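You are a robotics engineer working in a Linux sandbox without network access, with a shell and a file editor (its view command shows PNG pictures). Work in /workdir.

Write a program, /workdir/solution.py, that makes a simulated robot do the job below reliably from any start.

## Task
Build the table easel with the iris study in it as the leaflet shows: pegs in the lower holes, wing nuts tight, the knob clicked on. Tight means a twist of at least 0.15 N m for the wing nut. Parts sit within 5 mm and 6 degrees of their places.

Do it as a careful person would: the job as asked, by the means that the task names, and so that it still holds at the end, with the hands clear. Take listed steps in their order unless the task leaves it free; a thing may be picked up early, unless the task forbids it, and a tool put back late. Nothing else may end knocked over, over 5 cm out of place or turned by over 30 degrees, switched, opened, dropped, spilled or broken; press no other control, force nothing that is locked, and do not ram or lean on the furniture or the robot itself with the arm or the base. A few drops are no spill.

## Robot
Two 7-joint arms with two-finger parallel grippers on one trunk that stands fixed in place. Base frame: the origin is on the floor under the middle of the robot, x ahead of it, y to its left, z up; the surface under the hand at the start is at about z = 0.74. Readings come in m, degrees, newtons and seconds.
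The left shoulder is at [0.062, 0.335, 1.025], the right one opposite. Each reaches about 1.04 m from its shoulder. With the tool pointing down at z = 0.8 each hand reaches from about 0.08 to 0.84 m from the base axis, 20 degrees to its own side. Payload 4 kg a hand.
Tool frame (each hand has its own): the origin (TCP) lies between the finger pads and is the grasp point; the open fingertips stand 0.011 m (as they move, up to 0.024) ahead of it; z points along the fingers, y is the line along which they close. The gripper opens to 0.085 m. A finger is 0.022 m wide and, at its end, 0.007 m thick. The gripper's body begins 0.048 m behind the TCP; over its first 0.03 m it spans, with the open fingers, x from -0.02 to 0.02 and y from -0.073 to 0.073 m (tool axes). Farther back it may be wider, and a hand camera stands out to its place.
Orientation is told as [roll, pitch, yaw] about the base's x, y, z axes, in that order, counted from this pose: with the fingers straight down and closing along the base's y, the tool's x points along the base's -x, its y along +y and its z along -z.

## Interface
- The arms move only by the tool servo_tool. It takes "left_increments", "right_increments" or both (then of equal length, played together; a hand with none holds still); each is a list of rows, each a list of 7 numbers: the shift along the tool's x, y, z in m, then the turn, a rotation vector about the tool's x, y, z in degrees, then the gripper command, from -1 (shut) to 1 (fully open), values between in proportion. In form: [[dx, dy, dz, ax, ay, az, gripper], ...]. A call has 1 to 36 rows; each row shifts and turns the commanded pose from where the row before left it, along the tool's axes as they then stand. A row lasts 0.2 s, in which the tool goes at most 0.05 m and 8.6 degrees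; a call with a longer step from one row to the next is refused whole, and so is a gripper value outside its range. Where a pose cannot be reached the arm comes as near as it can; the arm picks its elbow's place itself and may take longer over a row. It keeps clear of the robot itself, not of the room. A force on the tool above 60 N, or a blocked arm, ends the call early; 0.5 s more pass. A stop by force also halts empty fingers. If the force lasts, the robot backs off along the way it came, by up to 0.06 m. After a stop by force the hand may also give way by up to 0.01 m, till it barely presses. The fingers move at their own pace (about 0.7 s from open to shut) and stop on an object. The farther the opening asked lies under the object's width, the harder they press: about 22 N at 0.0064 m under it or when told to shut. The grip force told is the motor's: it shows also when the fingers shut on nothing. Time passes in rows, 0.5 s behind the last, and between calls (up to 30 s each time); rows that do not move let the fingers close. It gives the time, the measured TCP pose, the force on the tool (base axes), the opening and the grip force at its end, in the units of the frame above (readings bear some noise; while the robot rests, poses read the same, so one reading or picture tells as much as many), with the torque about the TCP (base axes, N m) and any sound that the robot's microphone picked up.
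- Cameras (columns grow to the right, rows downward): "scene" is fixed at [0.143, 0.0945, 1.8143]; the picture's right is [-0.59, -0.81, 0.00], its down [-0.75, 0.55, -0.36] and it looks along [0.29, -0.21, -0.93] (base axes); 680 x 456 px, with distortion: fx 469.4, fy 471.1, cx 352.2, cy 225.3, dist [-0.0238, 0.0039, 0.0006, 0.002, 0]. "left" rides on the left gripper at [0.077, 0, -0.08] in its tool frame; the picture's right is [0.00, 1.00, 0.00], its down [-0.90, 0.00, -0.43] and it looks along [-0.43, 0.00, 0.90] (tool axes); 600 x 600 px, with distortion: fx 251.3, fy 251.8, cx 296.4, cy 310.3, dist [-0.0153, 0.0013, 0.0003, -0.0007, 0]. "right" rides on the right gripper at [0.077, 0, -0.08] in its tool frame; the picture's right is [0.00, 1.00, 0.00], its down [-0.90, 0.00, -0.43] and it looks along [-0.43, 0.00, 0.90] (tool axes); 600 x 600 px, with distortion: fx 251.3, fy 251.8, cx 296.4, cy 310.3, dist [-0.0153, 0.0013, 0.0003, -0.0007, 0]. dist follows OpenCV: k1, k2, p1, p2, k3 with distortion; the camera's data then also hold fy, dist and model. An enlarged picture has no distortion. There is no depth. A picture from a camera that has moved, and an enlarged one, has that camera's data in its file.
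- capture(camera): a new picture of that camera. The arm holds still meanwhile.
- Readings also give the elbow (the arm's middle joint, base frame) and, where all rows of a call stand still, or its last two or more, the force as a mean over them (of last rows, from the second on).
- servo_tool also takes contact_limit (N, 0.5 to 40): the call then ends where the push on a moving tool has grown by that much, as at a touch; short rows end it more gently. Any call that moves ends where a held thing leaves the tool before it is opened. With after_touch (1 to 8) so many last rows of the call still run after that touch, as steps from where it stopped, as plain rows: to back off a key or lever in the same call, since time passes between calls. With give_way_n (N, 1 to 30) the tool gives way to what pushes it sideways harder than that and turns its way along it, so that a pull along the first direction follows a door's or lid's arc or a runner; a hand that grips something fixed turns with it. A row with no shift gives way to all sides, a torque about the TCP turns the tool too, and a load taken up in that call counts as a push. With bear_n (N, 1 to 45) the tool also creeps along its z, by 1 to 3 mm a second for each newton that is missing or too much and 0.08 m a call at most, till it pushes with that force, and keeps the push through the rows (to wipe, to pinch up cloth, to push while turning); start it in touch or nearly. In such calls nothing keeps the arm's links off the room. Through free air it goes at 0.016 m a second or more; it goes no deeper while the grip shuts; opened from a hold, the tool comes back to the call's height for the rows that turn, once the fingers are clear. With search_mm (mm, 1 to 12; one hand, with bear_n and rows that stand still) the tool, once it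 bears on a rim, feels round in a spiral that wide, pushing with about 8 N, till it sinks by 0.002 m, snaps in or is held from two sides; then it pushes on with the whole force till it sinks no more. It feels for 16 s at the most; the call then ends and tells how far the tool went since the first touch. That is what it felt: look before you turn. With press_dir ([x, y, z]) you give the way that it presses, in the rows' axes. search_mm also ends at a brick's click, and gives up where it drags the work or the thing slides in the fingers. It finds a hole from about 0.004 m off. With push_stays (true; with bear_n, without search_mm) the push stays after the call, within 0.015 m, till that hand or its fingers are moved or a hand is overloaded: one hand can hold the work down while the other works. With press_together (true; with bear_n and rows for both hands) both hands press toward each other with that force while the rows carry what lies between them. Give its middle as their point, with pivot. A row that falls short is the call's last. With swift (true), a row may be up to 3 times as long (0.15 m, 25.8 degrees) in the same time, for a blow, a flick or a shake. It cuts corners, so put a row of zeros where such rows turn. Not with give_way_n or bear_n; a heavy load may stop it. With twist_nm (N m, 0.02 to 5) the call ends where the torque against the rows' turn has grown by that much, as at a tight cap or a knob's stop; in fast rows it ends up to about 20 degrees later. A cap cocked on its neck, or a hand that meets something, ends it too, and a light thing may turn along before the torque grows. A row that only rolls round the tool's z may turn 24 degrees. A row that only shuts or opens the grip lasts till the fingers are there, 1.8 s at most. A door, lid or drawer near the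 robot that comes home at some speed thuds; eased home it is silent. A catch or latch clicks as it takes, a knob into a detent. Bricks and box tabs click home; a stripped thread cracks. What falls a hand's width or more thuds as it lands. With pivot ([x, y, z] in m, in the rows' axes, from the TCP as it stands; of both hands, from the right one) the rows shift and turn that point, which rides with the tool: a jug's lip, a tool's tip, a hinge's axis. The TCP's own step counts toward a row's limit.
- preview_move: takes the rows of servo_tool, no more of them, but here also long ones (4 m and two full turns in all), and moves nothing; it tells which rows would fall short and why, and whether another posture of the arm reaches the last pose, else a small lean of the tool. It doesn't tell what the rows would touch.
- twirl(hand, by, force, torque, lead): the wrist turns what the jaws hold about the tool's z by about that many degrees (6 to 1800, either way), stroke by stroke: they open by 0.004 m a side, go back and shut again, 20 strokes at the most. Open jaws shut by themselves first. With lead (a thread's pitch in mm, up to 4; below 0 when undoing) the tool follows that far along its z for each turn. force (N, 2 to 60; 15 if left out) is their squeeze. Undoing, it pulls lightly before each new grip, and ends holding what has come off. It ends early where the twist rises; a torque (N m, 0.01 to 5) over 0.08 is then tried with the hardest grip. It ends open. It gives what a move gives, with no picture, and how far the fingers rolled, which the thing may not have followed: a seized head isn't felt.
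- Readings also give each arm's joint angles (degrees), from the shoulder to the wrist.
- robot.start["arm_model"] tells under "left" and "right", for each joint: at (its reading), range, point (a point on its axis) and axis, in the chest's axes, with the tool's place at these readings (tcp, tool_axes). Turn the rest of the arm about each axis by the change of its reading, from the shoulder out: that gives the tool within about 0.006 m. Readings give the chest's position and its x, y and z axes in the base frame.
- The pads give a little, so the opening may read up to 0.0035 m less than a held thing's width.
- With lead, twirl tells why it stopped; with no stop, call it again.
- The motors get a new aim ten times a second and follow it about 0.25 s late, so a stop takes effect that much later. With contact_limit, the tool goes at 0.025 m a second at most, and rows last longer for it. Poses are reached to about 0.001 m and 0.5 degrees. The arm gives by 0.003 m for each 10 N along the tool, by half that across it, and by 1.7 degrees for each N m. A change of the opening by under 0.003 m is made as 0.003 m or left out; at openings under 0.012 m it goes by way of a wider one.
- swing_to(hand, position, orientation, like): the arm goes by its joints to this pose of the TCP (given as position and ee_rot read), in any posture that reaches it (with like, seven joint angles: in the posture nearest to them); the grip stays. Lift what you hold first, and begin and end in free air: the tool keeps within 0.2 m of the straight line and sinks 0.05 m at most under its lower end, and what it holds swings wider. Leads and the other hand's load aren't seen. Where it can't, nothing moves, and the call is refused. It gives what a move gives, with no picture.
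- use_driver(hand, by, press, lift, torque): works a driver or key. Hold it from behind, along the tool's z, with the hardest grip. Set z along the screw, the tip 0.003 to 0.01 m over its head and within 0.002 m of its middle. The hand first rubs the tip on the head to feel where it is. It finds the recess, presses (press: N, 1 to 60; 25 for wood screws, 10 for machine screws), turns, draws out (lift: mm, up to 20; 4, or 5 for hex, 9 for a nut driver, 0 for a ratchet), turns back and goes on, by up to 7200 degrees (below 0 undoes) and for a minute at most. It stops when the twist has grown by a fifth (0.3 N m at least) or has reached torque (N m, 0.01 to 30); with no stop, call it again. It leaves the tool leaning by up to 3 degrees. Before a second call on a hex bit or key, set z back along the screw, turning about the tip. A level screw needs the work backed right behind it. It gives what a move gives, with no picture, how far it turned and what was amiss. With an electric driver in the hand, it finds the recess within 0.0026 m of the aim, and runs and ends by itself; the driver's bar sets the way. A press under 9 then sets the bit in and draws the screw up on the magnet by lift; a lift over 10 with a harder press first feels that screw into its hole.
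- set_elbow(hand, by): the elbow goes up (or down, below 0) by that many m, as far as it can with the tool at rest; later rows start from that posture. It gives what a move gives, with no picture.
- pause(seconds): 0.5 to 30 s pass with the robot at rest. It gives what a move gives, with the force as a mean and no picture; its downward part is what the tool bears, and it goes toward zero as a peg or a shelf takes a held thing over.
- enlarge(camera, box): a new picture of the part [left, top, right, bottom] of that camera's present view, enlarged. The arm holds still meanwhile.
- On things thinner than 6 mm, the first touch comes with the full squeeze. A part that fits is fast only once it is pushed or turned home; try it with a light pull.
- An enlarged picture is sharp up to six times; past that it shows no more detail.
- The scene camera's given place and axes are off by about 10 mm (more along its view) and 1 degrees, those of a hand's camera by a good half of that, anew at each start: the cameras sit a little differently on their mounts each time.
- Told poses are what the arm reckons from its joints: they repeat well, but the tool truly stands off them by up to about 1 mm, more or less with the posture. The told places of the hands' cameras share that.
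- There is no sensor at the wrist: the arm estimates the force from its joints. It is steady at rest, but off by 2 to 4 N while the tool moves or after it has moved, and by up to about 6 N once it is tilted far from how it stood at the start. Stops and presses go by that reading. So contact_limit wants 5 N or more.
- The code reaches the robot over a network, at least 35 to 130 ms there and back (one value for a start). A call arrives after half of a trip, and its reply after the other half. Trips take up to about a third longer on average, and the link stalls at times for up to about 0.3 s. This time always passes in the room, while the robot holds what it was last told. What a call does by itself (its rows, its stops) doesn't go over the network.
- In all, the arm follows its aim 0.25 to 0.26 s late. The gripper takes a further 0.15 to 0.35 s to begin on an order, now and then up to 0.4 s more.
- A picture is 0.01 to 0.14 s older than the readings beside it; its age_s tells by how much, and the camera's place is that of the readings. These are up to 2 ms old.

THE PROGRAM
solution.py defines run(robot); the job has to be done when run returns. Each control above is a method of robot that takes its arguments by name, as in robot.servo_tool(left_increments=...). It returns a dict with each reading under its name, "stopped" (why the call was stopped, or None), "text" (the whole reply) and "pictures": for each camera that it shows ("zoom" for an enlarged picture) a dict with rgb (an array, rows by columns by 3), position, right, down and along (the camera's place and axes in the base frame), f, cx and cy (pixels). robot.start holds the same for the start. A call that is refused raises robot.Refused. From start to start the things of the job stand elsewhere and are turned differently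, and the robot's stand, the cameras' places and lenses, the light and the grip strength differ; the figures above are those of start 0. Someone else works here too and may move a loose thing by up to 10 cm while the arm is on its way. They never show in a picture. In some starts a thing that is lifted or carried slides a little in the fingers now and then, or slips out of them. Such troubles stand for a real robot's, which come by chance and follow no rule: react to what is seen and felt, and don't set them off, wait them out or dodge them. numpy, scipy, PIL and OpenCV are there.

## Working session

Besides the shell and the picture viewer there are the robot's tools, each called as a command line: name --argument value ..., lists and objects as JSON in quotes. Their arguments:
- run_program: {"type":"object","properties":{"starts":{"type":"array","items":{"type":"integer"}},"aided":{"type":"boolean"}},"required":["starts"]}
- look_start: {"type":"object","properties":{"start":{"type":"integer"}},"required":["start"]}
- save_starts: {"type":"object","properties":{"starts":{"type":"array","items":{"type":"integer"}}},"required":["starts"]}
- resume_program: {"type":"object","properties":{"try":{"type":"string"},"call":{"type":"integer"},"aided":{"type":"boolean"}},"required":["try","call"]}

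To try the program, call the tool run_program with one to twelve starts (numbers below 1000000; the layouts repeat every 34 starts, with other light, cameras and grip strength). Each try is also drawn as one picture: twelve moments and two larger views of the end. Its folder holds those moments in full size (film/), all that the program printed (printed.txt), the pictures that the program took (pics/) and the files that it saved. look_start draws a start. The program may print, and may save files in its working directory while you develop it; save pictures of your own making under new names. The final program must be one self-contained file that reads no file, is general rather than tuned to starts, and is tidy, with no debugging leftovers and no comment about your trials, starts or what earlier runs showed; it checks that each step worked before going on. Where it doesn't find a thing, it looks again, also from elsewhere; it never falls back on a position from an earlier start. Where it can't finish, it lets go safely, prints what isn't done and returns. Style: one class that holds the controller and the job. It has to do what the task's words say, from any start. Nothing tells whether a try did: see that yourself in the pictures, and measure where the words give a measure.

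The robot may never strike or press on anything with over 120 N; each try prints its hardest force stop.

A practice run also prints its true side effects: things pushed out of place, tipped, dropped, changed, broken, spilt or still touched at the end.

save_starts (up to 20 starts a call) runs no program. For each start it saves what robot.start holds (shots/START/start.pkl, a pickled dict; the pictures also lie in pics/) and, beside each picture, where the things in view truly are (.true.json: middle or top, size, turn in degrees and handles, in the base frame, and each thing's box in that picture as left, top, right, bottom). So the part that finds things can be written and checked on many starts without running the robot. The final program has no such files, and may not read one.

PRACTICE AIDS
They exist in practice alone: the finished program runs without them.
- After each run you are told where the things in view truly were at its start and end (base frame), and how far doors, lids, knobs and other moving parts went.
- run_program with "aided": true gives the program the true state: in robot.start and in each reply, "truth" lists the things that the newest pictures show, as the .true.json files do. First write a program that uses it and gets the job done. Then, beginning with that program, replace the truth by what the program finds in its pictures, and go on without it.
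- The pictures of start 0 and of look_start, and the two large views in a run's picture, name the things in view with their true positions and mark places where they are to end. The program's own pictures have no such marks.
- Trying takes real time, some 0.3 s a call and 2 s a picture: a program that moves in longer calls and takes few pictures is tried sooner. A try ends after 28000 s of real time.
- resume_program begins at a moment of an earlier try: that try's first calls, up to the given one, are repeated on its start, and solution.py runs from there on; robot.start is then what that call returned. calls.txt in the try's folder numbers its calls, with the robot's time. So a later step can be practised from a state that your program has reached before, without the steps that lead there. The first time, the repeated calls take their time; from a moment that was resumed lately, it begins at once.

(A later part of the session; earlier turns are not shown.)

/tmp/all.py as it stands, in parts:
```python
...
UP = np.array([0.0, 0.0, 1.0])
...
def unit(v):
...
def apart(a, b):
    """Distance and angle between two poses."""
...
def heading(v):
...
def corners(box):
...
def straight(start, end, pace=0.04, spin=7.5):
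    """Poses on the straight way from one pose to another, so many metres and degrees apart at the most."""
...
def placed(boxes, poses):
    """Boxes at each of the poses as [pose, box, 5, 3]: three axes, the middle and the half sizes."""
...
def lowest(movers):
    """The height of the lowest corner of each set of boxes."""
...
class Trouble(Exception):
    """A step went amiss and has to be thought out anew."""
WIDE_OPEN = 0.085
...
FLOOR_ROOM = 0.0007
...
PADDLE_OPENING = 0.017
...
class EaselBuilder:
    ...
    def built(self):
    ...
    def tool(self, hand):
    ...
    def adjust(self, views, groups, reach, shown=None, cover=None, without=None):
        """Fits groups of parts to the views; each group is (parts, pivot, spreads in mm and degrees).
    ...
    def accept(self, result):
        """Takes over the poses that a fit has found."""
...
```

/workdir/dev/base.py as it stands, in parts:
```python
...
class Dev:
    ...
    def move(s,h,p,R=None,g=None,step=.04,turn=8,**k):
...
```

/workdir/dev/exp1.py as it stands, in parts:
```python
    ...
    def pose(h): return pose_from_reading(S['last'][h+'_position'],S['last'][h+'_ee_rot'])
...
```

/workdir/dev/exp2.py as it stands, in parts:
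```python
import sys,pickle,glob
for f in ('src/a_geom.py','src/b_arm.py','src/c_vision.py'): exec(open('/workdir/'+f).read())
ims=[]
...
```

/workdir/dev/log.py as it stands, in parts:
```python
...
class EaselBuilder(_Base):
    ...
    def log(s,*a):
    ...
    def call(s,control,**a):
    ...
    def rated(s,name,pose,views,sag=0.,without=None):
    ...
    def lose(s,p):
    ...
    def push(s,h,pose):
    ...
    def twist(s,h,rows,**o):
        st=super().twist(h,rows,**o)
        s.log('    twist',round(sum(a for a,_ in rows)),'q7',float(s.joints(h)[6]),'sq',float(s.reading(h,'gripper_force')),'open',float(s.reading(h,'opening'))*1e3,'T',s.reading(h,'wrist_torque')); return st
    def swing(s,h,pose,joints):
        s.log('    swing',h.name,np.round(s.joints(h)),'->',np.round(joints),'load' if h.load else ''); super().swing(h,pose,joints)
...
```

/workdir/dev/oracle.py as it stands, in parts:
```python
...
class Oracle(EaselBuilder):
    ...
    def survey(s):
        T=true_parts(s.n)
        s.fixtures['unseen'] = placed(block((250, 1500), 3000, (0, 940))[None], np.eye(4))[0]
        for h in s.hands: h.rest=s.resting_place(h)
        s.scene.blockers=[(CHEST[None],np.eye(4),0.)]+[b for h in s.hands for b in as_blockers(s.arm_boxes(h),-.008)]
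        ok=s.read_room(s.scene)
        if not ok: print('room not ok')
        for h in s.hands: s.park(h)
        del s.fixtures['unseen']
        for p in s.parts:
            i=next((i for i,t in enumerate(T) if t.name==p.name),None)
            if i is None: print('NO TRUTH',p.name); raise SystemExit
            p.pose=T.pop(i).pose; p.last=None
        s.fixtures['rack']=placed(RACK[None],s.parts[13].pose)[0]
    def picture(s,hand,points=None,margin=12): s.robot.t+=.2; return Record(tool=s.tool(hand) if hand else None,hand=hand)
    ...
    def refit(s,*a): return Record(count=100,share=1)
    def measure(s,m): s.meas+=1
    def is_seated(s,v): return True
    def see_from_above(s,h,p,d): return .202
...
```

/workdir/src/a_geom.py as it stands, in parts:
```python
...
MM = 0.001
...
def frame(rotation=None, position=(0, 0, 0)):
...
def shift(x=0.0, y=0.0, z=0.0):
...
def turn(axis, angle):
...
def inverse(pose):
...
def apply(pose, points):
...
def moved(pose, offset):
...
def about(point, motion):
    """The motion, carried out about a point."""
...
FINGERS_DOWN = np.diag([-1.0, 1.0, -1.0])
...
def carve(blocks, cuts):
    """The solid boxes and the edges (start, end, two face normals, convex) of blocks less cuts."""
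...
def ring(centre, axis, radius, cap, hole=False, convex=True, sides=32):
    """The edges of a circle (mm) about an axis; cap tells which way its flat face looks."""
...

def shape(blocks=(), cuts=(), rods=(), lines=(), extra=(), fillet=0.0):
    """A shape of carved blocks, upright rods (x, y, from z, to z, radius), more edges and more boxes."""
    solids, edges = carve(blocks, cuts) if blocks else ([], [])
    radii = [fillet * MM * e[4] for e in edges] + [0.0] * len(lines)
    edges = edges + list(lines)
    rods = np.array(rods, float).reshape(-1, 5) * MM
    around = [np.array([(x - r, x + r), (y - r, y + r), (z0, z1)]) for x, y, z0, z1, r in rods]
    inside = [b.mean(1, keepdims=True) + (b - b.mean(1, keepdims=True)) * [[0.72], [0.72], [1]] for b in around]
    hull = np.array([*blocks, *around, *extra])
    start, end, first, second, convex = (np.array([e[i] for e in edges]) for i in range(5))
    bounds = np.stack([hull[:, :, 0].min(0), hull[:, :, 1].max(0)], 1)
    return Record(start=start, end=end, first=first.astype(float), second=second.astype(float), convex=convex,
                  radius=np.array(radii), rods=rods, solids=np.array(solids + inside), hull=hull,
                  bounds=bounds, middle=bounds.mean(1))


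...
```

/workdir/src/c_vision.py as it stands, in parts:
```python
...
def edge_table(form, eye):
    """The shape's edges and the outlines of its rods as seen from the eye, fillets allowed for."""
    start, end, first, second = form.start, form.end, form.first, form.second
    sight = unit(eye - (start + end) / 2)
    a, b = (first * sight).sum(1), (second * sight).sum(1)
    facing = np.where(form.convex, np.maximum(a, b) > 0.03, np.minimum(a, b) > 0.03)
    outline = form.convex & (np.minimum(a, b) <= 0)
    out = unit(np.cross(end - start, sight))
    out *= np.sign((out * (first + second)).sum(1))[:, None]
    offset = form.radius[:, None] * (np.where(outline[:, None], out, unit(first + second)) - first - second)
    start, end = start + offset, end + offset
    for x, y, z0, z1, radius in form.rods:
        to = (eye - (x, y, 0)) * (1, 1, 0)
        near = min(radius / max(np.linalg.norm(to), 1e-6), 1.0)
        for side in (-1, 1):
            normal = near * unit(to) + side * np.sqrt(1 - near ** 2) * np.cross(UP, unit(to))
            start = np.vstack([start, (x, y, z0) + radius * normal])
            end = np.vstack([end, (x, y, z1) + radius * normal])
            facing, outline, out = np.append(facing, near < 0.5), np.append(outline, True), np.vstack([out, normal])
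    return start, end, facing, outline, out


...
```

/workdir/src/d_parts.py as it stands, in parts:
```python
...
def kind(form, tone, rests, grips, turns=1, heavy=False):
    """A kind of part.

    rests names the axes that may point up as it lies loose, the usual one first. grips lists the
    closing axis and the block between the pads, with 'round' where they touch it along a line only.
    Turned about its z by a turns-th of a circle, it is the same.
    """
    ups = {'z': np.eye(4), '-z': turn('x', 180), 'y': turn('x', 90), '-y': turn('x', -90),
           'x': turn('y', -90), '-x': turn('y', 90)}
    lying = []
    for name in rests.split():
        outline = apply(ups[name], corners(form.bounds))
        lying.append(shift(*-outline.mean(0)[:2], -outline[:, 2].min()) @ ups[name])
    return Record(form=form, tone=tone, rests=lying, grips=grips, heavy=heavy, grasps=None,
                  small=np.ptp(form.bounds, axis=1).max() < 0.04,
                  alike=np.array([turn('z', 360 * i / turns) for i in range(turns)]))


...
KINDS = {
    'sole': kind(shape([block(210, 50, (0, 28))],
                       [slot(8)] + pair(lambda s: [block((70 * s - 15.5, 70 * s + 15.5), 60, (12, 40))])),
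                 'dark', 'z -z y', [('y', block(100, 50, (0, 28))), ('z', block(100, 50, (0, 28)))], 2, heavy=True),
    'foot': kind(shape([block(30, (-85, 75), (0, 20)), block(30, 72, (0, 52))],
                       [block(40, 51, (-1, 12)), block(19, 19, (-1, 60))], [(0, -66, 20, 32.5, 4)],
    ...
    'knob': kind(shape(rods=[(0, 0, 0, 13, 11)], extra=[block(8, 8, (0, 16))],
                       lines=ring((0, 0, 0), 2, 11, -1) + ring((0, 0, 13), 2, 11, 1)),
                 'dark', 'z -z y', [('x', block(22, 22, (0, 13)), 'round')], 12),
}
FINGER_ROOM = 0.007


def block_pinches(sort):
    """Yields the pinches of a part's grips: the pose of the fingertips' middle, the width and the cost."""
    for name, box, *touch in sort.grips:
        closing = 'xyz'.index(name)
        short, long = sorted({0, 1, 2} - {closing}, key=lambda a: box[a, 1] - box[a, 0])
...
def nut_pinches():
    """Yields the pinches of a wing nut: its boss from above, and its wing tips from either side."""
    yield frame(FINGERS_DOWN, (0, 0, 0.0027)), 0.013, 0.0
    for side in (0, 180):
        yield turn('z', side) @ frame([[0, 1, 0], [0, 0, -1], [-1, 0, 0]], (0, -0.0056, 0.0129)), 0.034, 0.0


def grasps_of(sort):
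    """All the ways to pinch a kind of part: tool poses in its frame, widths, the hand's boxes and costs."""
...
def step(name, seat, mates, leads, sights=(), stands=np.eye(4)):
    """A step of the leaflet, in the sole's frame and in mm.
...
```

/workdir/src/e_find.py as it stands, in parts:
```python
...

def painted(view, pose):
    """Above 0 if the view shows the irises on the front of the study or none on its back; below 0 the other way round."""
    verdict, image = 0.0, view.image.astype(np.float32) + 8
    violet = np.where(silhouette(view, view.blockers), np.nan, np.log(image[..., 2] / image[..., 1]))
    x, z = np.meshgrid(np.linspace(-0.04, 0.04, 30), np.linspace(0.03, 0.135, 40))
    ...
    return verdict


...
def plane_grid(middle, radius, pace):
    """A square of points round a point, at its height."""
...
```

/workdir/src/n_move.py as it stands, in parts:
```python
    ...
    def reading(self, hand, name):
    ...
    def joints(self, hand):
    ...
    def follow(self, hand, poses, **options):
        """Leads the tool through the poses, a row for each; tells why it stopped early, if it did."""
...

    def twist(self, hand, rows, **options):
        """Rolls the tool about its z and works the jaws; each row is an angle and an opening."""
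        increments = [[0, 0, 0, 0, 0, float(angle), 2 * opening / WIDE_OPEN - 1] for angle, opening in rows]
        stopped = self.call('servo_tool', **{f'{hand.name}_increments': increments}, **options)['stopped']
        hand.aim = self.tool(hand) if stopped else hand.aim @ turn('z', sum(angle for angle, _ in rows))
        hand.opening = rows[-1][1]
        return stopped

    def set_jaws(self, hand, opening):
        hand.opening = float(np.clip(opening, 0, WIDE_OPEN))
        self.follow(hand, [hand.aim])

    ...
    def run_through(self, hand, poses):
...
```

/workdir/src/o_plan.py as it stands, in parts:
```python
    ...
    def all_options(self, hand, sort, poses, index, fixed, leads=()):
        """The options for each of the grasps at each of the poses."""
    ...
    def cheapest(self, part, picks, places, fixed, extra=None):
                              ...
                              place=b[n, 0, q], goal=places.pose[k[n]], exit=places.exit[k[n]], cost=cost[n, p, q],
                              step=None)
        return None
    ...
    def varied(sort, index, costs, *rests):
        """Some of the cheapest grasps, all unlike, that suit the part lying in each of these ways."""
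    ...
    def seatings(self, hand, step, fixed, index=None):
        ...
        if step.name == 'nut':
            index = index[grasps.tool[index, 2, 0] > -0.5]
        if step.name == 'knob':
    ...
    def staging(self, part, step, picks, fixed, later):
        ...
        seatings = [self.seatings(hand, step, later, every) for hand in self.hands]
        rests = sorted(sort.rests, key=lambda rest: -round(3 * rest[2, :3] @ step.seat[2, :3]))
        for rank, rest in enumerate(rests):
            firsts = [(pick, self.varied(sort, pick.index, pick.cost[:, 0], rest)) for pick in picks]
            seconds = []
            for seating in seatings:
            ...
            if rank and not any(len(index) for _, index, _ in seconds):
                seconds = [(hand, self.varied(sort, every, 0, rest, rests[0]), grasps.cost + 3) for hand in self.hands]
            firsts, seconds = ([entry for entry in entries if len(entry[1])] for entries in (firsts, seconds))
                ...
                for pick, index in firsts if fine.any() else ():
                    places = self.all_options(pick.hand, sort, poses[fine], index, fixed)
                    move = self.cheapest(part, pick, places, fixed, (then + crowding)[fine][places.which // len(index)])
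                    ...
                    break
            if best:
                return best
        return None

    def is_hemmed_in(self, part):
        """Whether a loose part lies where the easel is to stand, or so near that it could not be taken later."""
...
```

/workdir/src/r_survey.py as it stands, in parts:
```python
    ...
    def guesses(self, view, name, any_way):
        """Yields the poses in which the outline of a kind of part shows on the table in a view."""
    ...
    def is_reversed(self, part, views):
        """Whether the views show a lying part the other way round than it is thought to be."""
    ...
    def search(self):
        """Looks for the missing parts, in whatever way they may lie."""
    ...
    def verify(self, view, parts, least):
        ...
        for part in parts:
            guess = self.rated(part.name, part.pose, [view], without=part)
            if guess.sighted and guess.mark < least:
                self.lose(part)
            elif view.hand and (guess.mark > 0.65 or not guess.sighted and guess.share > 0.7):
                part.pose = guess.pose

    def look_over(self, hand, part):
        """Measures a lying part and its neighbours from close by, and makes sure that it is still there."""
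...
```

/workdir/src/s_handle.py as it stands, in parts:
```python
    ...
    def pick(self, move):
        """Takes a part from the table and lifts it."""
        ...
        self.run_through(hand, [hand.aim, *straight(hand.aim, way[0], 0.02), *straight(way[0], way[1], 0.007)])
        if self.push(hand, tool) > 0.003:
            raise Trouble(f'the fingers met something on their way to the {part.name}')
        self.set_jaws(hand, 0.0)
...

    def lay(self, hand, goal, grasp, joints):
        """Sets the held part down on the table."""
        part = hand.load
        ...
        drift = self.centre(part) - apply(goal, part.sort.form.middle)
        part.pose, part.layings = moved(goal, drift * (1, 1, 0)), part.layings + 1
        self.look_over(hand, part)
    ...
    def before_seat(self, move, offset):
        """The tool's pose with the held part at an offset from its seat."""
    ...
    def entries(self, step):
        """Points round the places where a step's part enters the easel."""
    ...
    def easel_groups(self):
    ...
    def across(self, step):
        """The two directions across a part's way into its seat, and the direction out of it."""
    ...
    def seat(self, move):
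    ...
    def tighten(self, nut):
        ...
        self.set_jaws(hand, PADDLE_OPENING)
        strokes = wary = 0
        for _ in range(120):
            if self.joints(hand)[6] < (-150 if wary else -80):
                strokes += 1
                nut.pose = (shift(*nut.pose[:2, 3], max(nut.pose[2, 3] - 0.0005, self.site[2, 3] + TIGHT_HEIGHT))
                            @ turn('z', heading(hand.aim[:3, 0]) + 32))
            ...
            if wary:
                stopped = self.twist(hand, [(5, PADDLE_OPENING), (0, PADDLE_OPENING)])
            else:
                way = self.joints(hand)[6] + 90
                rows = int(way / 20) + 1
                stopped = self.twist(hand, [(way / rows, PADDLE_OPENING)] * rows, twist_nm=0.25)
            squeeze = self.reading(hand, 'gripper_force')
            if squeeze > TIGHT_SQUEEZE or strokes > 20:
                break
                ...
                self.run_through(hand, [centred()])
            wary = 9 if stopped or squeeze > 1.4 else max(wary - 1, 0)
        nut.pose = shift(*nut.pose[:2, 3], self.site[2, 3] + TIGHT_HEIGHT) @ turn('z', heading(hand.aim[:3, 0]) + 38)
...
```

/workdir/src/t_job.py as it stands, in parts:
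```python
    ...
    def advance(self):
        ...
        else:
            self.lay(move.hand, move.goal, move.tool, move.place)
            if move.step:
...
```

View /tmp/m.png

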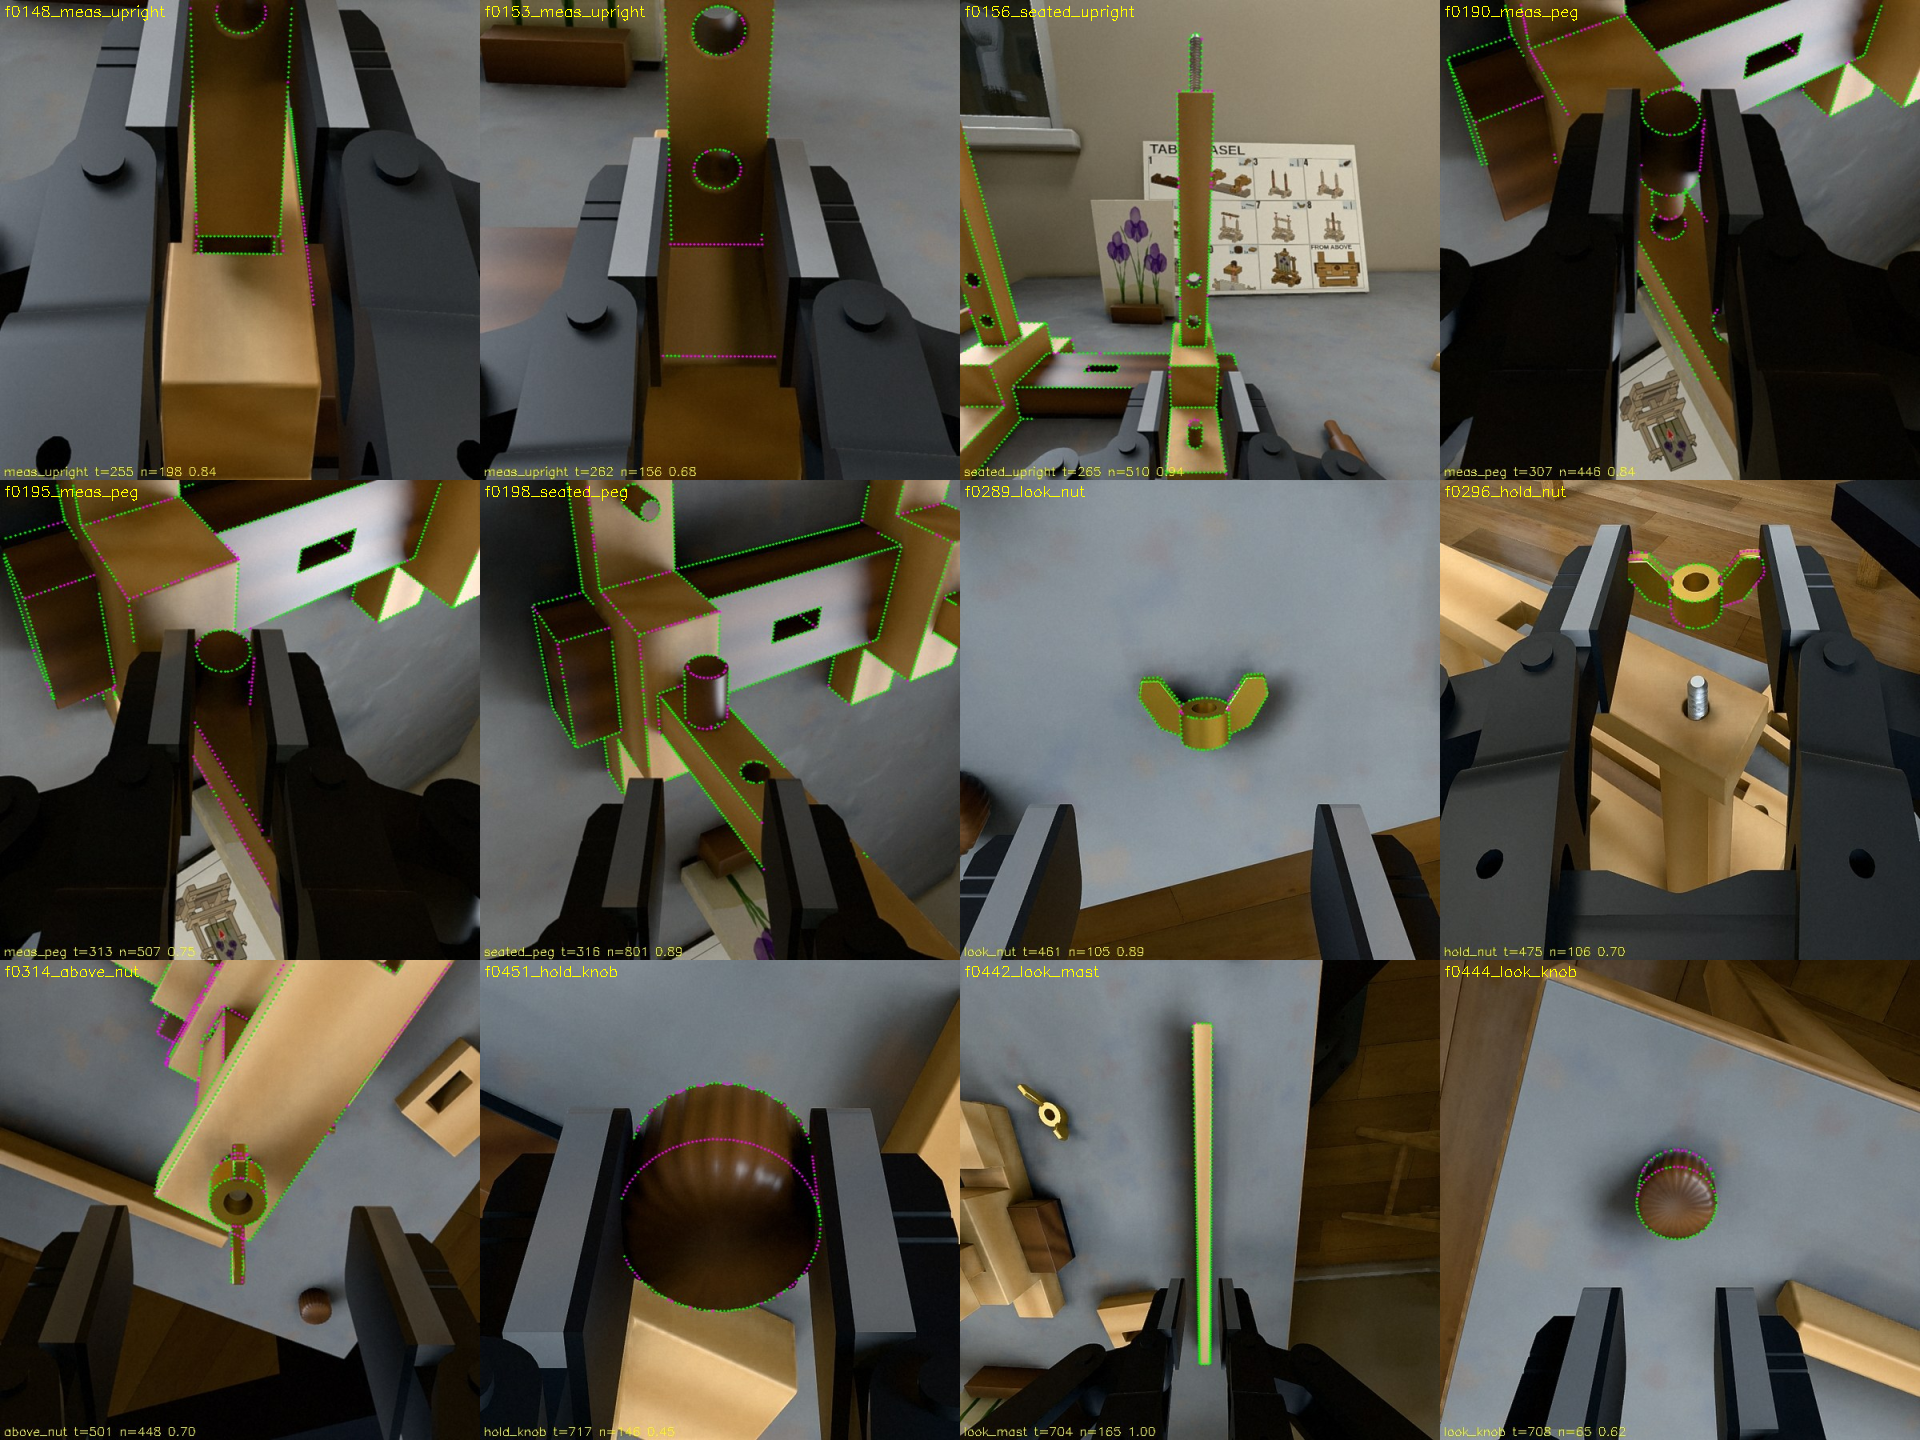

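```bash
cd /workdir; cat > dev/crop.py <<'E'
import cv2,numpy as np,sys,os
# crop.py radius cols files...
r=int(sys.argv[1]); cols=int(sys.argv[2]); ims=[]
for f in sys.argv[3:]:
    im=cv2.imread(f); a=im.astype(int); m=(a[...,1]-np.maximum(a[...,0],a[...,2])>45)|(np.minimum(a[...,0],a[...,2])-a[...,1]>45); y,x=np.nonzero(m[:-30])
    cx,cy=(int(np.median(x)),int(np.median(y))) if len(x) else (300,300)
    im=cv2.copyMakeBorder(im,r,r,r,r,0)[cy:cy+2*r,cx:cx+2*r]; im=cv2.resize(im,(400,400),interpolation=cv2.INTER_CUBIC); cv2.putText(im,os.path.basename(f)[:-4],(4,16),0,.5,(0,255,255),1); ims.append(im)
while len(ims)%cols: ims.append(ims[0]*0)
cv2.imwrite('/tmp/m.png',np.vstack([np.hstack(ims[i:i+cols]) for i in range(0,len(ims),cols)]))
E
cd runs/040_start1; python3 ../../dev/crop.py 110 4 f0023_look_nut.jpg f00[23]*hold_nut.jpg f0035_look_nut.jpg f0279_look_nut.jpg ../040_start0/f0021_look_nut.jpg ../040_start0/f0028_hold_nut.jpg ../040_start0/f0033_look_nut.jpg f0289_look_nut.jpg
```

```text
(no output)
```

View /tmp/m.png

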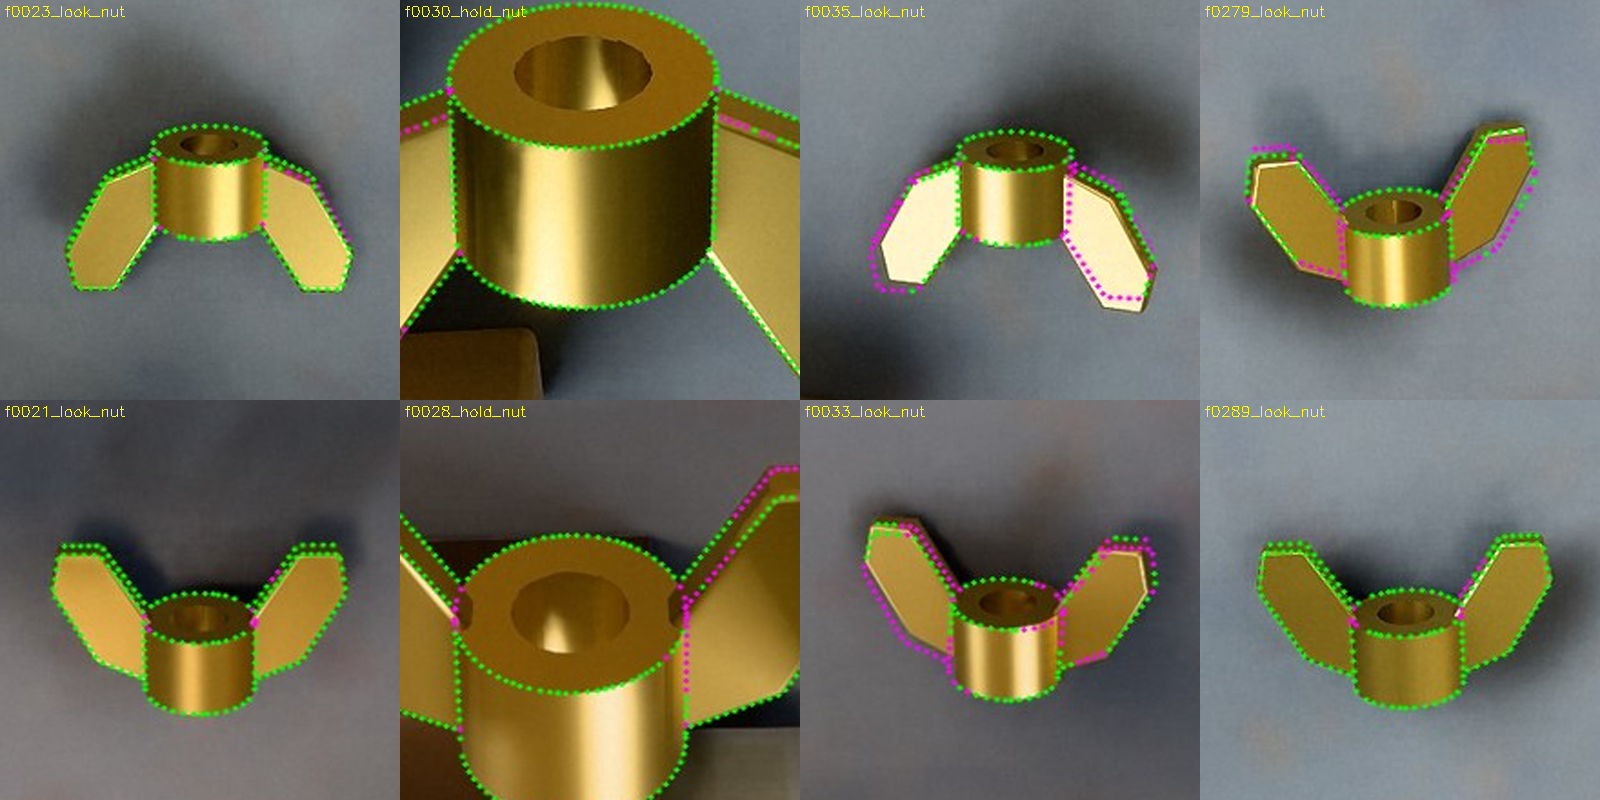

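```bash
cd /workdir && python3 - <<'E'
def sub(f,a,b,n=1):
    s=open(f).read(); assert s.count(a)>=1,(f,a); s=s.replace(a,b) if n==0 else s.replace(a,b,n); open(f,'w').write(s)
# soft edges
sub('src/a_geom.py','''def shape(blocks=(), cuts=(), rods=(), lines=(), extra=(), fillet=0.0):
    """A shape of carved blocks, upright rods (x, y, from z, to z, radius), more edges and more boxes."""
    solids, edges = carve(blocks, cuts) if blocks else ([], [])
    radii = [fillet * MM * e[4] for e in edges] + [0.0] * len(lines)
    edges = edges + list(lines)
''','''def shape(blocks=(), cuts=(), rods=(), lines=(), extra=(), fillet=0.0, contours=()):
    """A shape of carved blocks, upright rods (x, y, from z, to z, radius), more edges and more boxes.

    contours are edges so round that they only show as a part of the outline.
    """
    solids, edges = carve(blocks, cuts) if blocks else ([], [])
    radii = [fillet * MM * e[4] for e in edges] + [0.0] * (len(lines) + len(contours))
    edges = [*edges, *lines, *contours]
''')
sub('src/a_geom.py',"bounds=bounds, middle=bounds.mean(1))","sharp=np.arange(len(edges)) < len(edges) - len(contours), bounds=bounds, middle=bounds.mean(1))")
sub('src/c_vision.py',"""    outline = form.convex & (np.minimum(a, b) <= 0)
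""","""    outline = form.convex & (np.minimum(a, b) <= 0)
    facing &= form.sharp | outline
""")
sub('src/d_parts.py',"lines=ring((0, 0, 0), 2, 11, -1) + ring((0, 0, 13), 2, 11, 1)),","lines=ring((0, 0, 0), 2, 11, -1), contours=ring((0, 0, 13), 2, 11, 1)),")
# nut pinches
sub('src/d_parts.py','''    """Yields the pinches of a wing nut: its boss from above, and its wing tips from either side."""
    yield frame(FINGERS_DOWN, (0, 0, 0.0027)), 0.013, 0.0
    for side in (0, 180):
        yield turn('z', side) @ frame([[0, 1, 0], [0, 0, -1], [-1, 0, 0]], (0, -0.0056, 0.0129)), 0.034, 0.0
''','''    """Yields the pinches of a wing nut: its boss from above, and its wing tips, also where it has rolled onto one."""
    yield frame(FINGERS_DOWN, (0, 0, 0.0027)), 0.013, 0.0
    for side in (0, 180):
        tips = turn('z', side) @ frame([[0, 1, 0], [0, 0, -1], [-1, 0, 0]], (0, 0, 0.0135))
        for roll in (0, NUT_ROLL, -NUT_ROLL):
            yield turn('z', roll) @ tips @ shift(0, 0, 0.0056), 0.034 - 0.001 * bool(roll), 1.0 * bool(roll)
        for lean in (30, 45, 60):
            margin = 0.0056 / (np.cos(np.radians(lean)) + np.sin(np.radians(lean)))
            yield tips @ turn('y', lean) @ shift(0.011 - margin, 0, margin), 0.034, 0.6
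''')
sub('src/d_parts.py',"FINGER_ROOM = 0.007\n","""FINGER_ROOM = 0.007

# Let go on its side, a wing nut rolls onto a wing. So it is stood on its base; from a lean it rights itself.
NUT_ROLL = 18
KINDS['nut'].rests += [KINDS['nut'].rests[0] @ turn('z', side * NUT_ROLL) for side in (-1, 1)]
KINDS['nut'].layings = [(KINDS['nut'].rests[1], about((0, -0.0065 * side, 0), turn('x', 27 * side))) for side in (0, 1, -1)]
""")
sub('src/d_parts.py',"""    return Record(form=form, tone=tone, rests=lying, grips=grips, heavy=heavy, grasps=None,
""","""    return Record(form=form, tone=tone, rests=lying, layings=[(rest, np.eye(4)) for rest in lying], grips=grips,
                  heavy=heavy, grasps=None,
""")
sub('src/o_plan.py',"index = index[grasps.tool[index, 2, 0] > -0.5]","index = index[grasps.tool[index, 2, 0] > -0.8]")
sub('src/o_plan.py',"""        rests = sorted(sort.rests, key=lambda rest: -round(3 * rest[2, :3] @ step.seat[2, :3]))
        for rank, rest in enumerate(rests):
            firsts = [(pick, self.varied(sort, pick.index, pick.cost[:, 0], rest)) for pick in picks]
""","""        layings = sorted(sort.layings, key=lambda laying: -round(3 * laying[0][2, :3] @ step.seat[2, :3]))
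        for rank, (rest, lean) in enumerate(layings):
            firsts = [(pick, self.varied(sort, pick.index, pick.cost[:, 0], rest @ lean)) for pick in picks]
""")
sub('src/o_plan.py',"rest, rests[0]), grasps.cost + 3)","rest, layings[0][0]), grasps.cost + 3)")
sub('src/o_plan.py',"places = self.all_options(pick.hand, sort, poses[fine], index, fixed)","places = self.all_options(pick.hand, sort, poses[fine] @ lean, index, fixed)")
sub('src/o_plan.py',"""            if best:
                return best
        return None
""","""            if best:
                best.lean = lean
                return best
        return None
""")
sub('src/o_plan.py',"""                              step=None)""","""                              step=None, lean=np.eye(4))""")
sub('src/s_handle.py',"""    def lay(self, hand, goal, grasp, joints):
        \"\"\"Sets the held part down on the table.\"\"\"""","""    def lay(self, hand, goal, grasp, joints, lean=np.eye(4)):
        \"\"\"Sets the held part down on the table, where it rights itself from its lean.\"\"\"""")
sub('src/s_handle.py',"moved(goal, drift * (1, 1, 0)), part.layings + 1","moved(goal @ inverse(lean), drift * (1, 1, 0)), part.layings + 1")
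sub('src/t_job.py',"self.lay(move.hand, move.goal, move.tool, move.place)","self.lay(move.hand, move.goal, move.tool, move.place, move.lean)")
E
cat > /tmp/t.py <<'E'
exec(open('/workdir/dev/load.py').read())
k=KINDS['nut']; g=grasps_of(k)
for T,w,c,b in zip(g.tool,g.width,g.cost,g.boxes):
    print(w,c,T[:3,2].round(2),'cam',T[:3,0].round(2),[round(lowest(placed(b,r@T))[0]*1e3,1) for r in k.rests+[r@l for r,l in k.layings[1:]]])
for r,l in k.layings: print(apply(r@l,[(0,.0065,0),(0,-.0065,0)]))
E
python3 /tmp/t.py
```

```text
0.013 0.0 [ 0.  0. -1.] cam [-1.  0.  0.] [np.float64(-65.9), np.float64(2.7), np.float64(-68.6), np.float64(-68.6), np.float64(-2.4), np.float64(-2.4)]
0.013 0.0 [ 0.  0. -1.] cam [1. 0. 0.] [np.float64(-65.9), np.float64(2.7), np.float64(-68.6), np.float64(-68.6), np.float64(-2.4), np.float64(-2.4)]
0.034 0.0 [ 0. -1.  0.] cam [ 0.  0. -1.] [np.float64(0.9), np.float64(-91.5), np.float64(-7.3), np.float64(-7.3), np.float64(-36.2), np.float64(-207.6)]
0.034 0.0 [ 0. -1.  0.] cam [0. 0. 1.] [np.float64(0.9), np.float64(-45.5), np.float64(-7.3), np.float64(-7.3), np.float64(2.6), np.float64(-207.6)]
0.034 0.0 [0. 1. 0.] cam [ 0.  0. -1.] [np.float64(-375.9), np.float64(-91.5), np.float64(-374.2), np.float64(-374.2), np.float64(-207.6), np.float64(-36.2)]
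0.034 0.0 [0. 1. 0.] cam [-0.  0.  1.] [np.float64(-375.9), np.float64(-45.5), np.float64(-374.2), np.float64(-374.2), np.float64(-207.6), np.float64(2.6)]
0.034 0.6 [ 0.   -0.87 -0.5 ] cam [ 0.    0.5  -0.87] [np.float64(0.9), np.float64(-35.9), np.float64(-7.3), np.float64(-7.3), np.float64(1.8), np.float64(-91.8)]
0.034 0.6 [ 0.   -0.87 -0.5 ] cam [ 0.   -0.5   0.87] [np.float64(0.9), np.float64(-4.1), np.float64(-7.3), np.float64(-7.3), np.float64(1.8), np.float64(-45.7)]
0.034 0.6 [ 0.   -0.71 -0.71] cam [ 0.    0.71 -0.71] [np.float64(0.9), np.float64(-2.1), np.float64(-7.3), np.float64(-7.3), np.float64(5.6), np.float64(-62.2)]
0.034 0.6 [ 0.   -0.71 -0.71] cam [ 0.   -0.71  0.71] [np.float64(0.9), np.float64(-2.1), np.float64(-7.3), np.float64(-7.3), np.float64(5.6), np.float64(-17.2)]
0.034 0.6 [ 0.   -0.5  -0.87] cam [ 0.    0.87 -0.5 ] [np.float64(0.9), np.float64(1.0), np.float64(-7.3), np.float64(-7.3), np.float64(9.9), np.float64(-27.2)]
0.034 0.6 [ 0.   -0.5  -0.87] cam [ 0.   -0.87  0.5 ] [np.float64(-31.0), np.float64(1.0), np.float64(-35.3), np.float64(-35.3), np.float64(9.9), np.float64(-2.3)]
0.034 0.6 [ 0.    0.87 -0.5 ] cam [-0.   -0.5  -0.87] [np.float64(-356.9), np.float64(-35.9), np.float64(-356.1), np.float64(-356.1), np.float64(-91.8), np.float64(1.8)]
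0.034 0.6 [ 0.    0.87 -0.5 ] cam [-0.    0.5   0.87] [np.float64(-356.9), np.float64(-4.1), np.float64(-356.1), np.float64(-356.1), np.float64(-45.7), np.float64(1.8)]
0.034 0.6 [ 0.    0.71 -0.71] cam [-0.   -0.71 -0.71] [np.float64(-308.9), np.float64(-2.1), np.float64(-310.5), np.float64(-310.5), np.float64(-62.2), np.float64(5.6)]
0.034 0.6 [ 0.    0.71 -0.71] cam [-0.    0.71  0.71] [np.float64(-308.9), np.float64(-2.1), np.float64(-310.5), np.float64(-310.5), np.float64(-17.2), np.float64(5.6)]
0.034 0.6 [ 0.    0.5  -0.87] cam [-0.   -0.87 -0.5 ] [np.float64(-239.1), np.float64(1.0), np.float64(-244.0), np.float64(-244.0), np.float64(-27.2), np.float64(9.9)]
0.034 0.6 [ 0.    0.5  -0.87] cam [-0.    0.87  0.5 ] [np.float64(-239.1), np.float64(1.0), np.float64(-244.0), np.float64(-244.0), np.float64(-2.3), np.float64(9.9)]
0.033 1.0 [ 0.31 -0.95  0.  ] cam [ 0.  0. -1.] [np.float64(-7.2), np.float64(-91.5), np.float64(0.9), np.float64(-13.9), np.float64(-41.0), np.float64(-206.9)]
0.033 1.0 [ 0.31 -0.95  0.  ] cam [0. 0. 1.] [np.float64(-7.2), np.float64(-45.5), np.float64(0.9), np.float64(-13.9), np.float64(-1.0), np.float64(-206.9)]
0.033 1.0 [-0.31 -0.95  0.  ] cam [ 0.  0. -1.] [np.float64(-7.2), np.float64(-91.5), np.float64(-13.9), np.float64(0.9), np.float64(-41.0), np.float64(-206.9)]
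0.033 1.0 [-0.31 -0.95  0.  ] cam [ 0. -0.  1.] [np.float64(-7.2), np.float64(-45.5), np.float64(-13.9), np.float64(0.9), np.float64(-1.0), np.float64(-206.9)]
0.033 1.0 [-0.31  0.95  0.  ] cam [ 0.  0. -1.] [np.float64(-374.3), np.float64(-91.5), np.float64(-376.0), np.float64(-335.3), np.float64(-206.9), np.float64(-41.0)]
0.033 1.0 [-0.31  0.95  0.  ] cam [-0. -0.  1.] [np.float64(-374.3), np.float64(-45.5), np.float64(-376.0), np.float64(-335.3), np.float64(-206.9), np.float64(-1.0)]
0.033 1.0 [0.31 0.95 0.  ] cam [ 0.  0. -1.] [np.float64(-374.3), np.float64(-91.5), np.float64(-335.3), np.float64(-376.0), np.float64(-206.9), np.float64(-41.0)]
0.033 1.0 [0.31 0.95 0.  ] cam [-0.  0.  1.] [np.float64(-374.3), np.float64(-45.5), np.float64(-335.3), np.float64(-376.0), np.float64(-206.9), np.float64(-1.0)]
[[ 0.      0.0065  0.    ]
 [ 0.     -0.0065  0.    ]]
[[ 0.      0.0051  0.0059]
 [ 0.     -0.0065  0.    ]]
[[ 0.      0.0065  0.    ]
 [ 0.     -0.0051  0.0059]]
```

```bash
cd /workdir && cat > dev/sub.py <<'E'
def sub(f,a,b,n=1):
    f='/workdir/'+f; s=open(f).read(); assert s.count(a)>=1,(f,a[:80]); s=s.replace(a,b) if n==0 else s.replace(a,b,n); open(f,'w').write(s)
def method(f,name,new):
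    """replaces a def (method or function) by new text"""
    import re
    f='/workdir/'+f; s=open(f).read()
    m=re.search(r'^( *)(@staticmethod\n *)?def '+name+r'\(',s,re.M); assert m,name
    ind=len(m.group(1)); rest=s[m.end():]
    e=re.search(r'\n\n+(?= {0,%d}\S)'%ind,rest); end=m.end()+(e.start()+1 if e else len(rest))
    s=s[:m.start()]+new.strip('\n')+'\n'+s[end:]; open(f,'w').write(s)
E
python3 - <<'E'
exec(open('/workdir/dev/sub.py').read())
sub('src/d_parts.py',"turn('x', 27 * side)","turn('x', 32 * side)")
method('src/s_handle.py','measure','''
    def measure(self, move, unrest=0.15, shove=0.0):
        """Measures the held part and the easel in one picture, adding to what the last pictures told.

        Meanwhile the parts may have used that share of their play, and the easel may have been shoved so far.
        """
        hand, part = move.hand, move.part
        points = apply(self.tool(hand) @ hand.hold, corners(part.sort.form.bounds))
        tall = np.ptp(points[:, 2]) > 0.1
        view = self.picture(hand, np.vstack([self.entries(move.step), points[:0] if tall else points]))
        part.pose = view.tool @ hand.hold
        if shove:
            lever = np.sign(move.step.seat[0, 3]) * 0.185
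            starts = [turn('z', np.degrees(way / lever)) for way in np.linspace(shove, 0, 3, endpoint=False)]
            self.refit([view], self.built(), self.site @ shift(-0.62 * lever), (1, 1, 0, 0, 0, 0.4), starts, 0.002)
        groups = [([part], view.tool, (1.5, 0.4, 1.5, 0.4, 2, 0.4))] + self.easel_groups()
        if self.cover is not None:
            groups = [(members, pivot, np.multiply(spread, unrest if k else 0.4))
                      for k, (members, pivot, spread) in enumerate(groups)]
        result = self.adjust([view], groups, 0.003, cover=self.cover)
        self.accept(result)
        self.cover, hand.hold = result.cover, inverse(view.tool) @ part.pose
        return result
''')
method('src/s_handle.py','insert','''
    def off_seat(self, move):
        """How far the held part is from its seat."""
        return (self.tool(move.hand) - self.before_seat(move, (0, 0, 0)))[:3, 3]

    def drive(self, move, offset):
        """Pushes the held part gently along its way, so far off its middle; returns where it caught, if it did.

        A peg that catches shoves the light easel along unfelt. So it goes in by stages, with a look after each.
        """
        hand, peg, out = move.hand, move.step.name == 'peg', self.across(move.step)[1]
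        for stage in (0.012, 0.006, -0.0005) if peg else (-0.002,):
            self.push(hand, moved(self.before_seat(move, (0, 0, 0)), offset + stage * out))
            off = self.off_seat(move)
            if off @ out < max(stage, 0) + 0.0025:
                self.measure(move, 0.7, 0.006 * peg)
                if self.off_seat(move) @ out < max(stage, 0) + (0.0025 if peg else 0.0035):
                    continue
            back = np.linalg.norm(move.step.leads[0]) - self.off_seat(move) @ out if peg else 0.005
            self.run_through(hand, straight(hand.aim, moved(hand.aim, back * out), 0.005))
            self.measure(move, 0.7, -0.006 * peg)
            return off
        return None

    def insert(self, move):
        """Brings the held part into its seat; where it catches, tries the likeliest place beside."""
        hand, step = move.hand, move.step
        sides, out = self.across(step)
        sight = sides @ unit(apply(self.site, step.mates[0][1]) - (hand.aim @ hand.camera)[:3, 3])
        doubt = 0.00087 ** 2 * (np.eye(2) + 2 * np.outer(sight, sight))
        offsets = plane_grid(np.zeros(3), 0.00301, 0.0001)[..., :2]
        belief = (1 + (offsets @ np.linalg.inv(doubt) * offsets).sum(2)) ** -2.5
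        self.measure(move)
        for attempt in range(10):
            chance = ndimage.gaussian_filter(ndimage.uniform_filter(belief, 11), 2.5)
            offset = offsets.reshape(-1, 2)[chance.argmax()] @ sides
            aim = moved(self.before_seat(move, (0, 0, 0)), offset + out * (self.off_seat(move) @ out))
            hand.escape = [self.before_seat(move, lead) for lead in step.leads]
            for _ in range(1 if attempt else 2):
                self.run_through(hand, [moved(aim, out * more * MM) for more in (5, 5, 2, -1)])
            self.run_through(hand, [moved(aim, 0.003 * out)] * 2)
            caught = self.drive(move, offset)
            if caught is None:
                return
            belief *= 1 - 0.85 / (1 + np.exp((np.abs(offsets - sides @ caught).max(2) - 0.0005) / 0.0001))
        raise Trouble(f'the {move.part.name} does not go into its seat')
''')
method('src/n_move.py','twist','''
    def twist(self, hand, rows, **options):
        """Rolls the tool about its z and works the jaws; each row is an angle and an opening. Tells how far it got."""
        increments = [[0, 0, 0, 0, 0, float(angle), 2 * opening / WIDE_OPEN - 1] for angle, opening in rows]
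        stopped = self.call('servo_tool', **{f'{hand.name}_increments': increments}, **options)['stopped']
        angle = sum(angle for angle, _ in rows)
        if stopped:
            angle = (heading((inverse(hand.aim) @ self.tool(hand))[:3, 0]) + 90) % 360 - 90
        hand.aim, hand.opening = self.tool(hand) if stopped else hand.aim @ turn('z', angle), rows[-1][1]
        return angle, stopped
''')
sub('src/s_handle.py','''        strokes = wary = 0
        for _ in range(120):
            if self.joints(hand)[6] < (-150 if wary else -80):
                strokes += 1
''','''        strokes, wary, turned = 0, 0, max(90 - self.joints(hand)[6], 0)
        for _ in range(120):
            if turned > (230 if wary else 170):
                strokes, turned = strokes + 1, turned - 180
''')
sub('src/s_handle.py','''                stopped = self.twist(hand, [(5, PADDLE_OPENING), (0, PADDLE_OPENING)])
            else:
                way = self.joints(hand)[6] + 90
                rows = int(way / 20) + 1
                stopped = self.twist(hand, [(way / rows, PADDLE_OPENING)] * rows, twist_nm=0.25)
            squeeze = self.reading(hand, 'gripper_force')
''','''                angle, stopped = self.twist(hand, [(5, PADDLE_OPENING), (0, PADDLE_OPENING)])
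            else:
                rows = int((180 - turned) / 20.5) + 1
                angle, stopped = self.twist(hand, [((180 - turned) / rows, PADDLE_OPENING)] * rows, twist_nm=0.25)
            squeeze, turned = self.reading(hand, 'gripper_force'), turned + angle
''')
sub('src/s_handle.py',"wary = 9 if stopped or squeeze > 1.4 else max(wary - 1, 0)","wary = 4 if stopped or squeeze > 1.6 else max(wary - 1, 0)")
# nut: feel for the table
sub('src/s_handle.py',"""        if self.push(hand, tool) > 0.003:
            raise Trouble(f'the fingers met""","""        if self.push(hand, moved(tool, -FLOOR_ROOM * UP * (part.name == 'nut'))) > 0.003:
            raise Trouble(f'the fingers met""")
sub('src/r_survey.py',"""        guess = self.rated(part.name, part.pose, [view], without=part)
        if (guess.mark if guess.sighted else guess.share) < 0.5:
            self.lose(part)
            raise Trouble(f'the {part.name} is not where it was')
        part.pose = guess.pose
        if self.is_reversed(part, [view]):
""","""        guesses = [self.rated(part.name, pose, [view], without=part) for pose in lookalikes(part.sort, part.pose)]
        guess = max(guesses, key=lambda guess: guess.share + 0.05 * (guess is guesses[0]))
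        if (guess.mark if guess.sighted else guess.share) < 0.5:
            self.lose(part)
            raise Trouble(f'the {part.name} is not where it was')
        part.pose = guess.pose
        if guess is not guesses[0]:
            raise Trouble(f'the {part.name} has rolled')
        if self.is_reversed(part, [view]):
""")
sub('src/e_find.py',"def painted(view, pose):",'''def lookalikes(sort, pose):
    """The pose of a lying part, and those in which it would lie only a little rolled."""
    rests = sorted(sort.rests, key=lambda rest: -rest[2, :3] @ pose[2, :3])
    return [pose @ inverse(rests[0]) @ rest for rest in rests if rest[2, :3] @ rests[0][2, :3] > 0.75]


def painted(view, pose):''')
sub('dev/log.py',"""    def measure(s,m):
        r=super().measure(m);""","""    def measure(s,m,*a):
        r=super().measure(m,*a);""")
sub('dev/log.py',"""s.log('    twist',round(sum(a for a,_ in rows)),""","""s.log('    twist',round(st[0]),""")
sub('dev/log.py',"""    def swing(s,""","""    def follow(s,h,poses,**o):
        st=super().follow(h,poses,**o); d,a=apart(s.tool(h),poses[-1])
        if not st and (d>.003 or a>2): s.log('    OFF',[f.name for f in traceback.extract_stack()[-5:-1]],d*1e3,a,'F',s.reading(h,'force'),s.joints(h),s.reply['text'].split('\\n')[0][:200])
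        return st
    def swing(s,""")
sub('dev/oracle.py',"def measure(s,m): s.meas+=1","def measure(s,m,*a): s.meas+=1")
sub('dev/oracle.py',"        if not ok: print('room not ok')\n","")
E
export OMP_NUM_THREADS=1; (python3 dev/oracle.py 2,4 > /tmp/or_a.txt 2>&1 &) ; python3 dev/oracle.py 3,6 2>&1 | uniq; sleep 3; uniq /tmp/or_a.txt
```

```text
With 8 parts in place: there is no way to bring the ledge to its seat.
Not done: ledge, rail, nut, nut, mast, study, clamp, knob.
== 3 site [0.51 0.03] -60 t=462 calls=240 swings=10 short=0 cpu=35 foot>:r1.1 clamp>:r0.5 sole:r0.9 foot:r0.4 foot:r0.4 upright:l2.0 upright>:r3.8 upright:l2.4 peg:l2.5 peg:r2.3* trough:l1.2* clamp>:r0.5 nut>:r3.5 mast>:r3.1 nut>:r0.5 mast>:r2.3 knob>:r1.5 knob>:r1.4
With 10 parts in place: there is no way to bring the nut to its seat.
Not done: nut, nut, mast, study, clamp, knob.
== 6 site [ 0.62 -0.07] -46 t=387 calls=197 swings=8 short=0 cpu=25 peg>:r2.6 clamp>:r0.8 foot:r0.8 foot:r0.2 upright:l2.1 upright>:r4.8 upright:r2.5 peg:r2.6 peg:r2.3* trough:r0.8* ledge>:r5.1 ledge:l3.6* rail:r1.6*
With 11 parts in place: there is no way to bring the nut to its seat.
Not done: nut, mast, study, clamp, knob.
== 2 site [ 0.61 -0.15] -30 t=565 calls=272 swings=15 short=0 cpu=18 peg>:l3.7 peg>:r3.1 nut>:r1.7 sole:r0.9 foot:r0.3 foot:r0.4 upright:l2.4 upright>:r2.3 upright:r2.3 peg:l2.8 peg:r2.8 trough:r0.8* ledge>:r4.7 ledge:l4.5* rail:r1.1* nut:r0.7*
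With 11 parts in place: there is no way to bring the nut to its seat.
Not done: nut, mast, study, clamp, knob.
== 4 site [ 0.58 -0.01] -48 t=464 calls=230 swings=10 short=0 cpu=16 peg>:r2.6 foot:r0.4 foot:r0.2 upright:l2.4 upright>:r3.2 upright:r3.0 peg:r2.5* peg:r2.5 trough:l1.1* ledge:r6.0* rail:r1.0* nut:l2.3*
```

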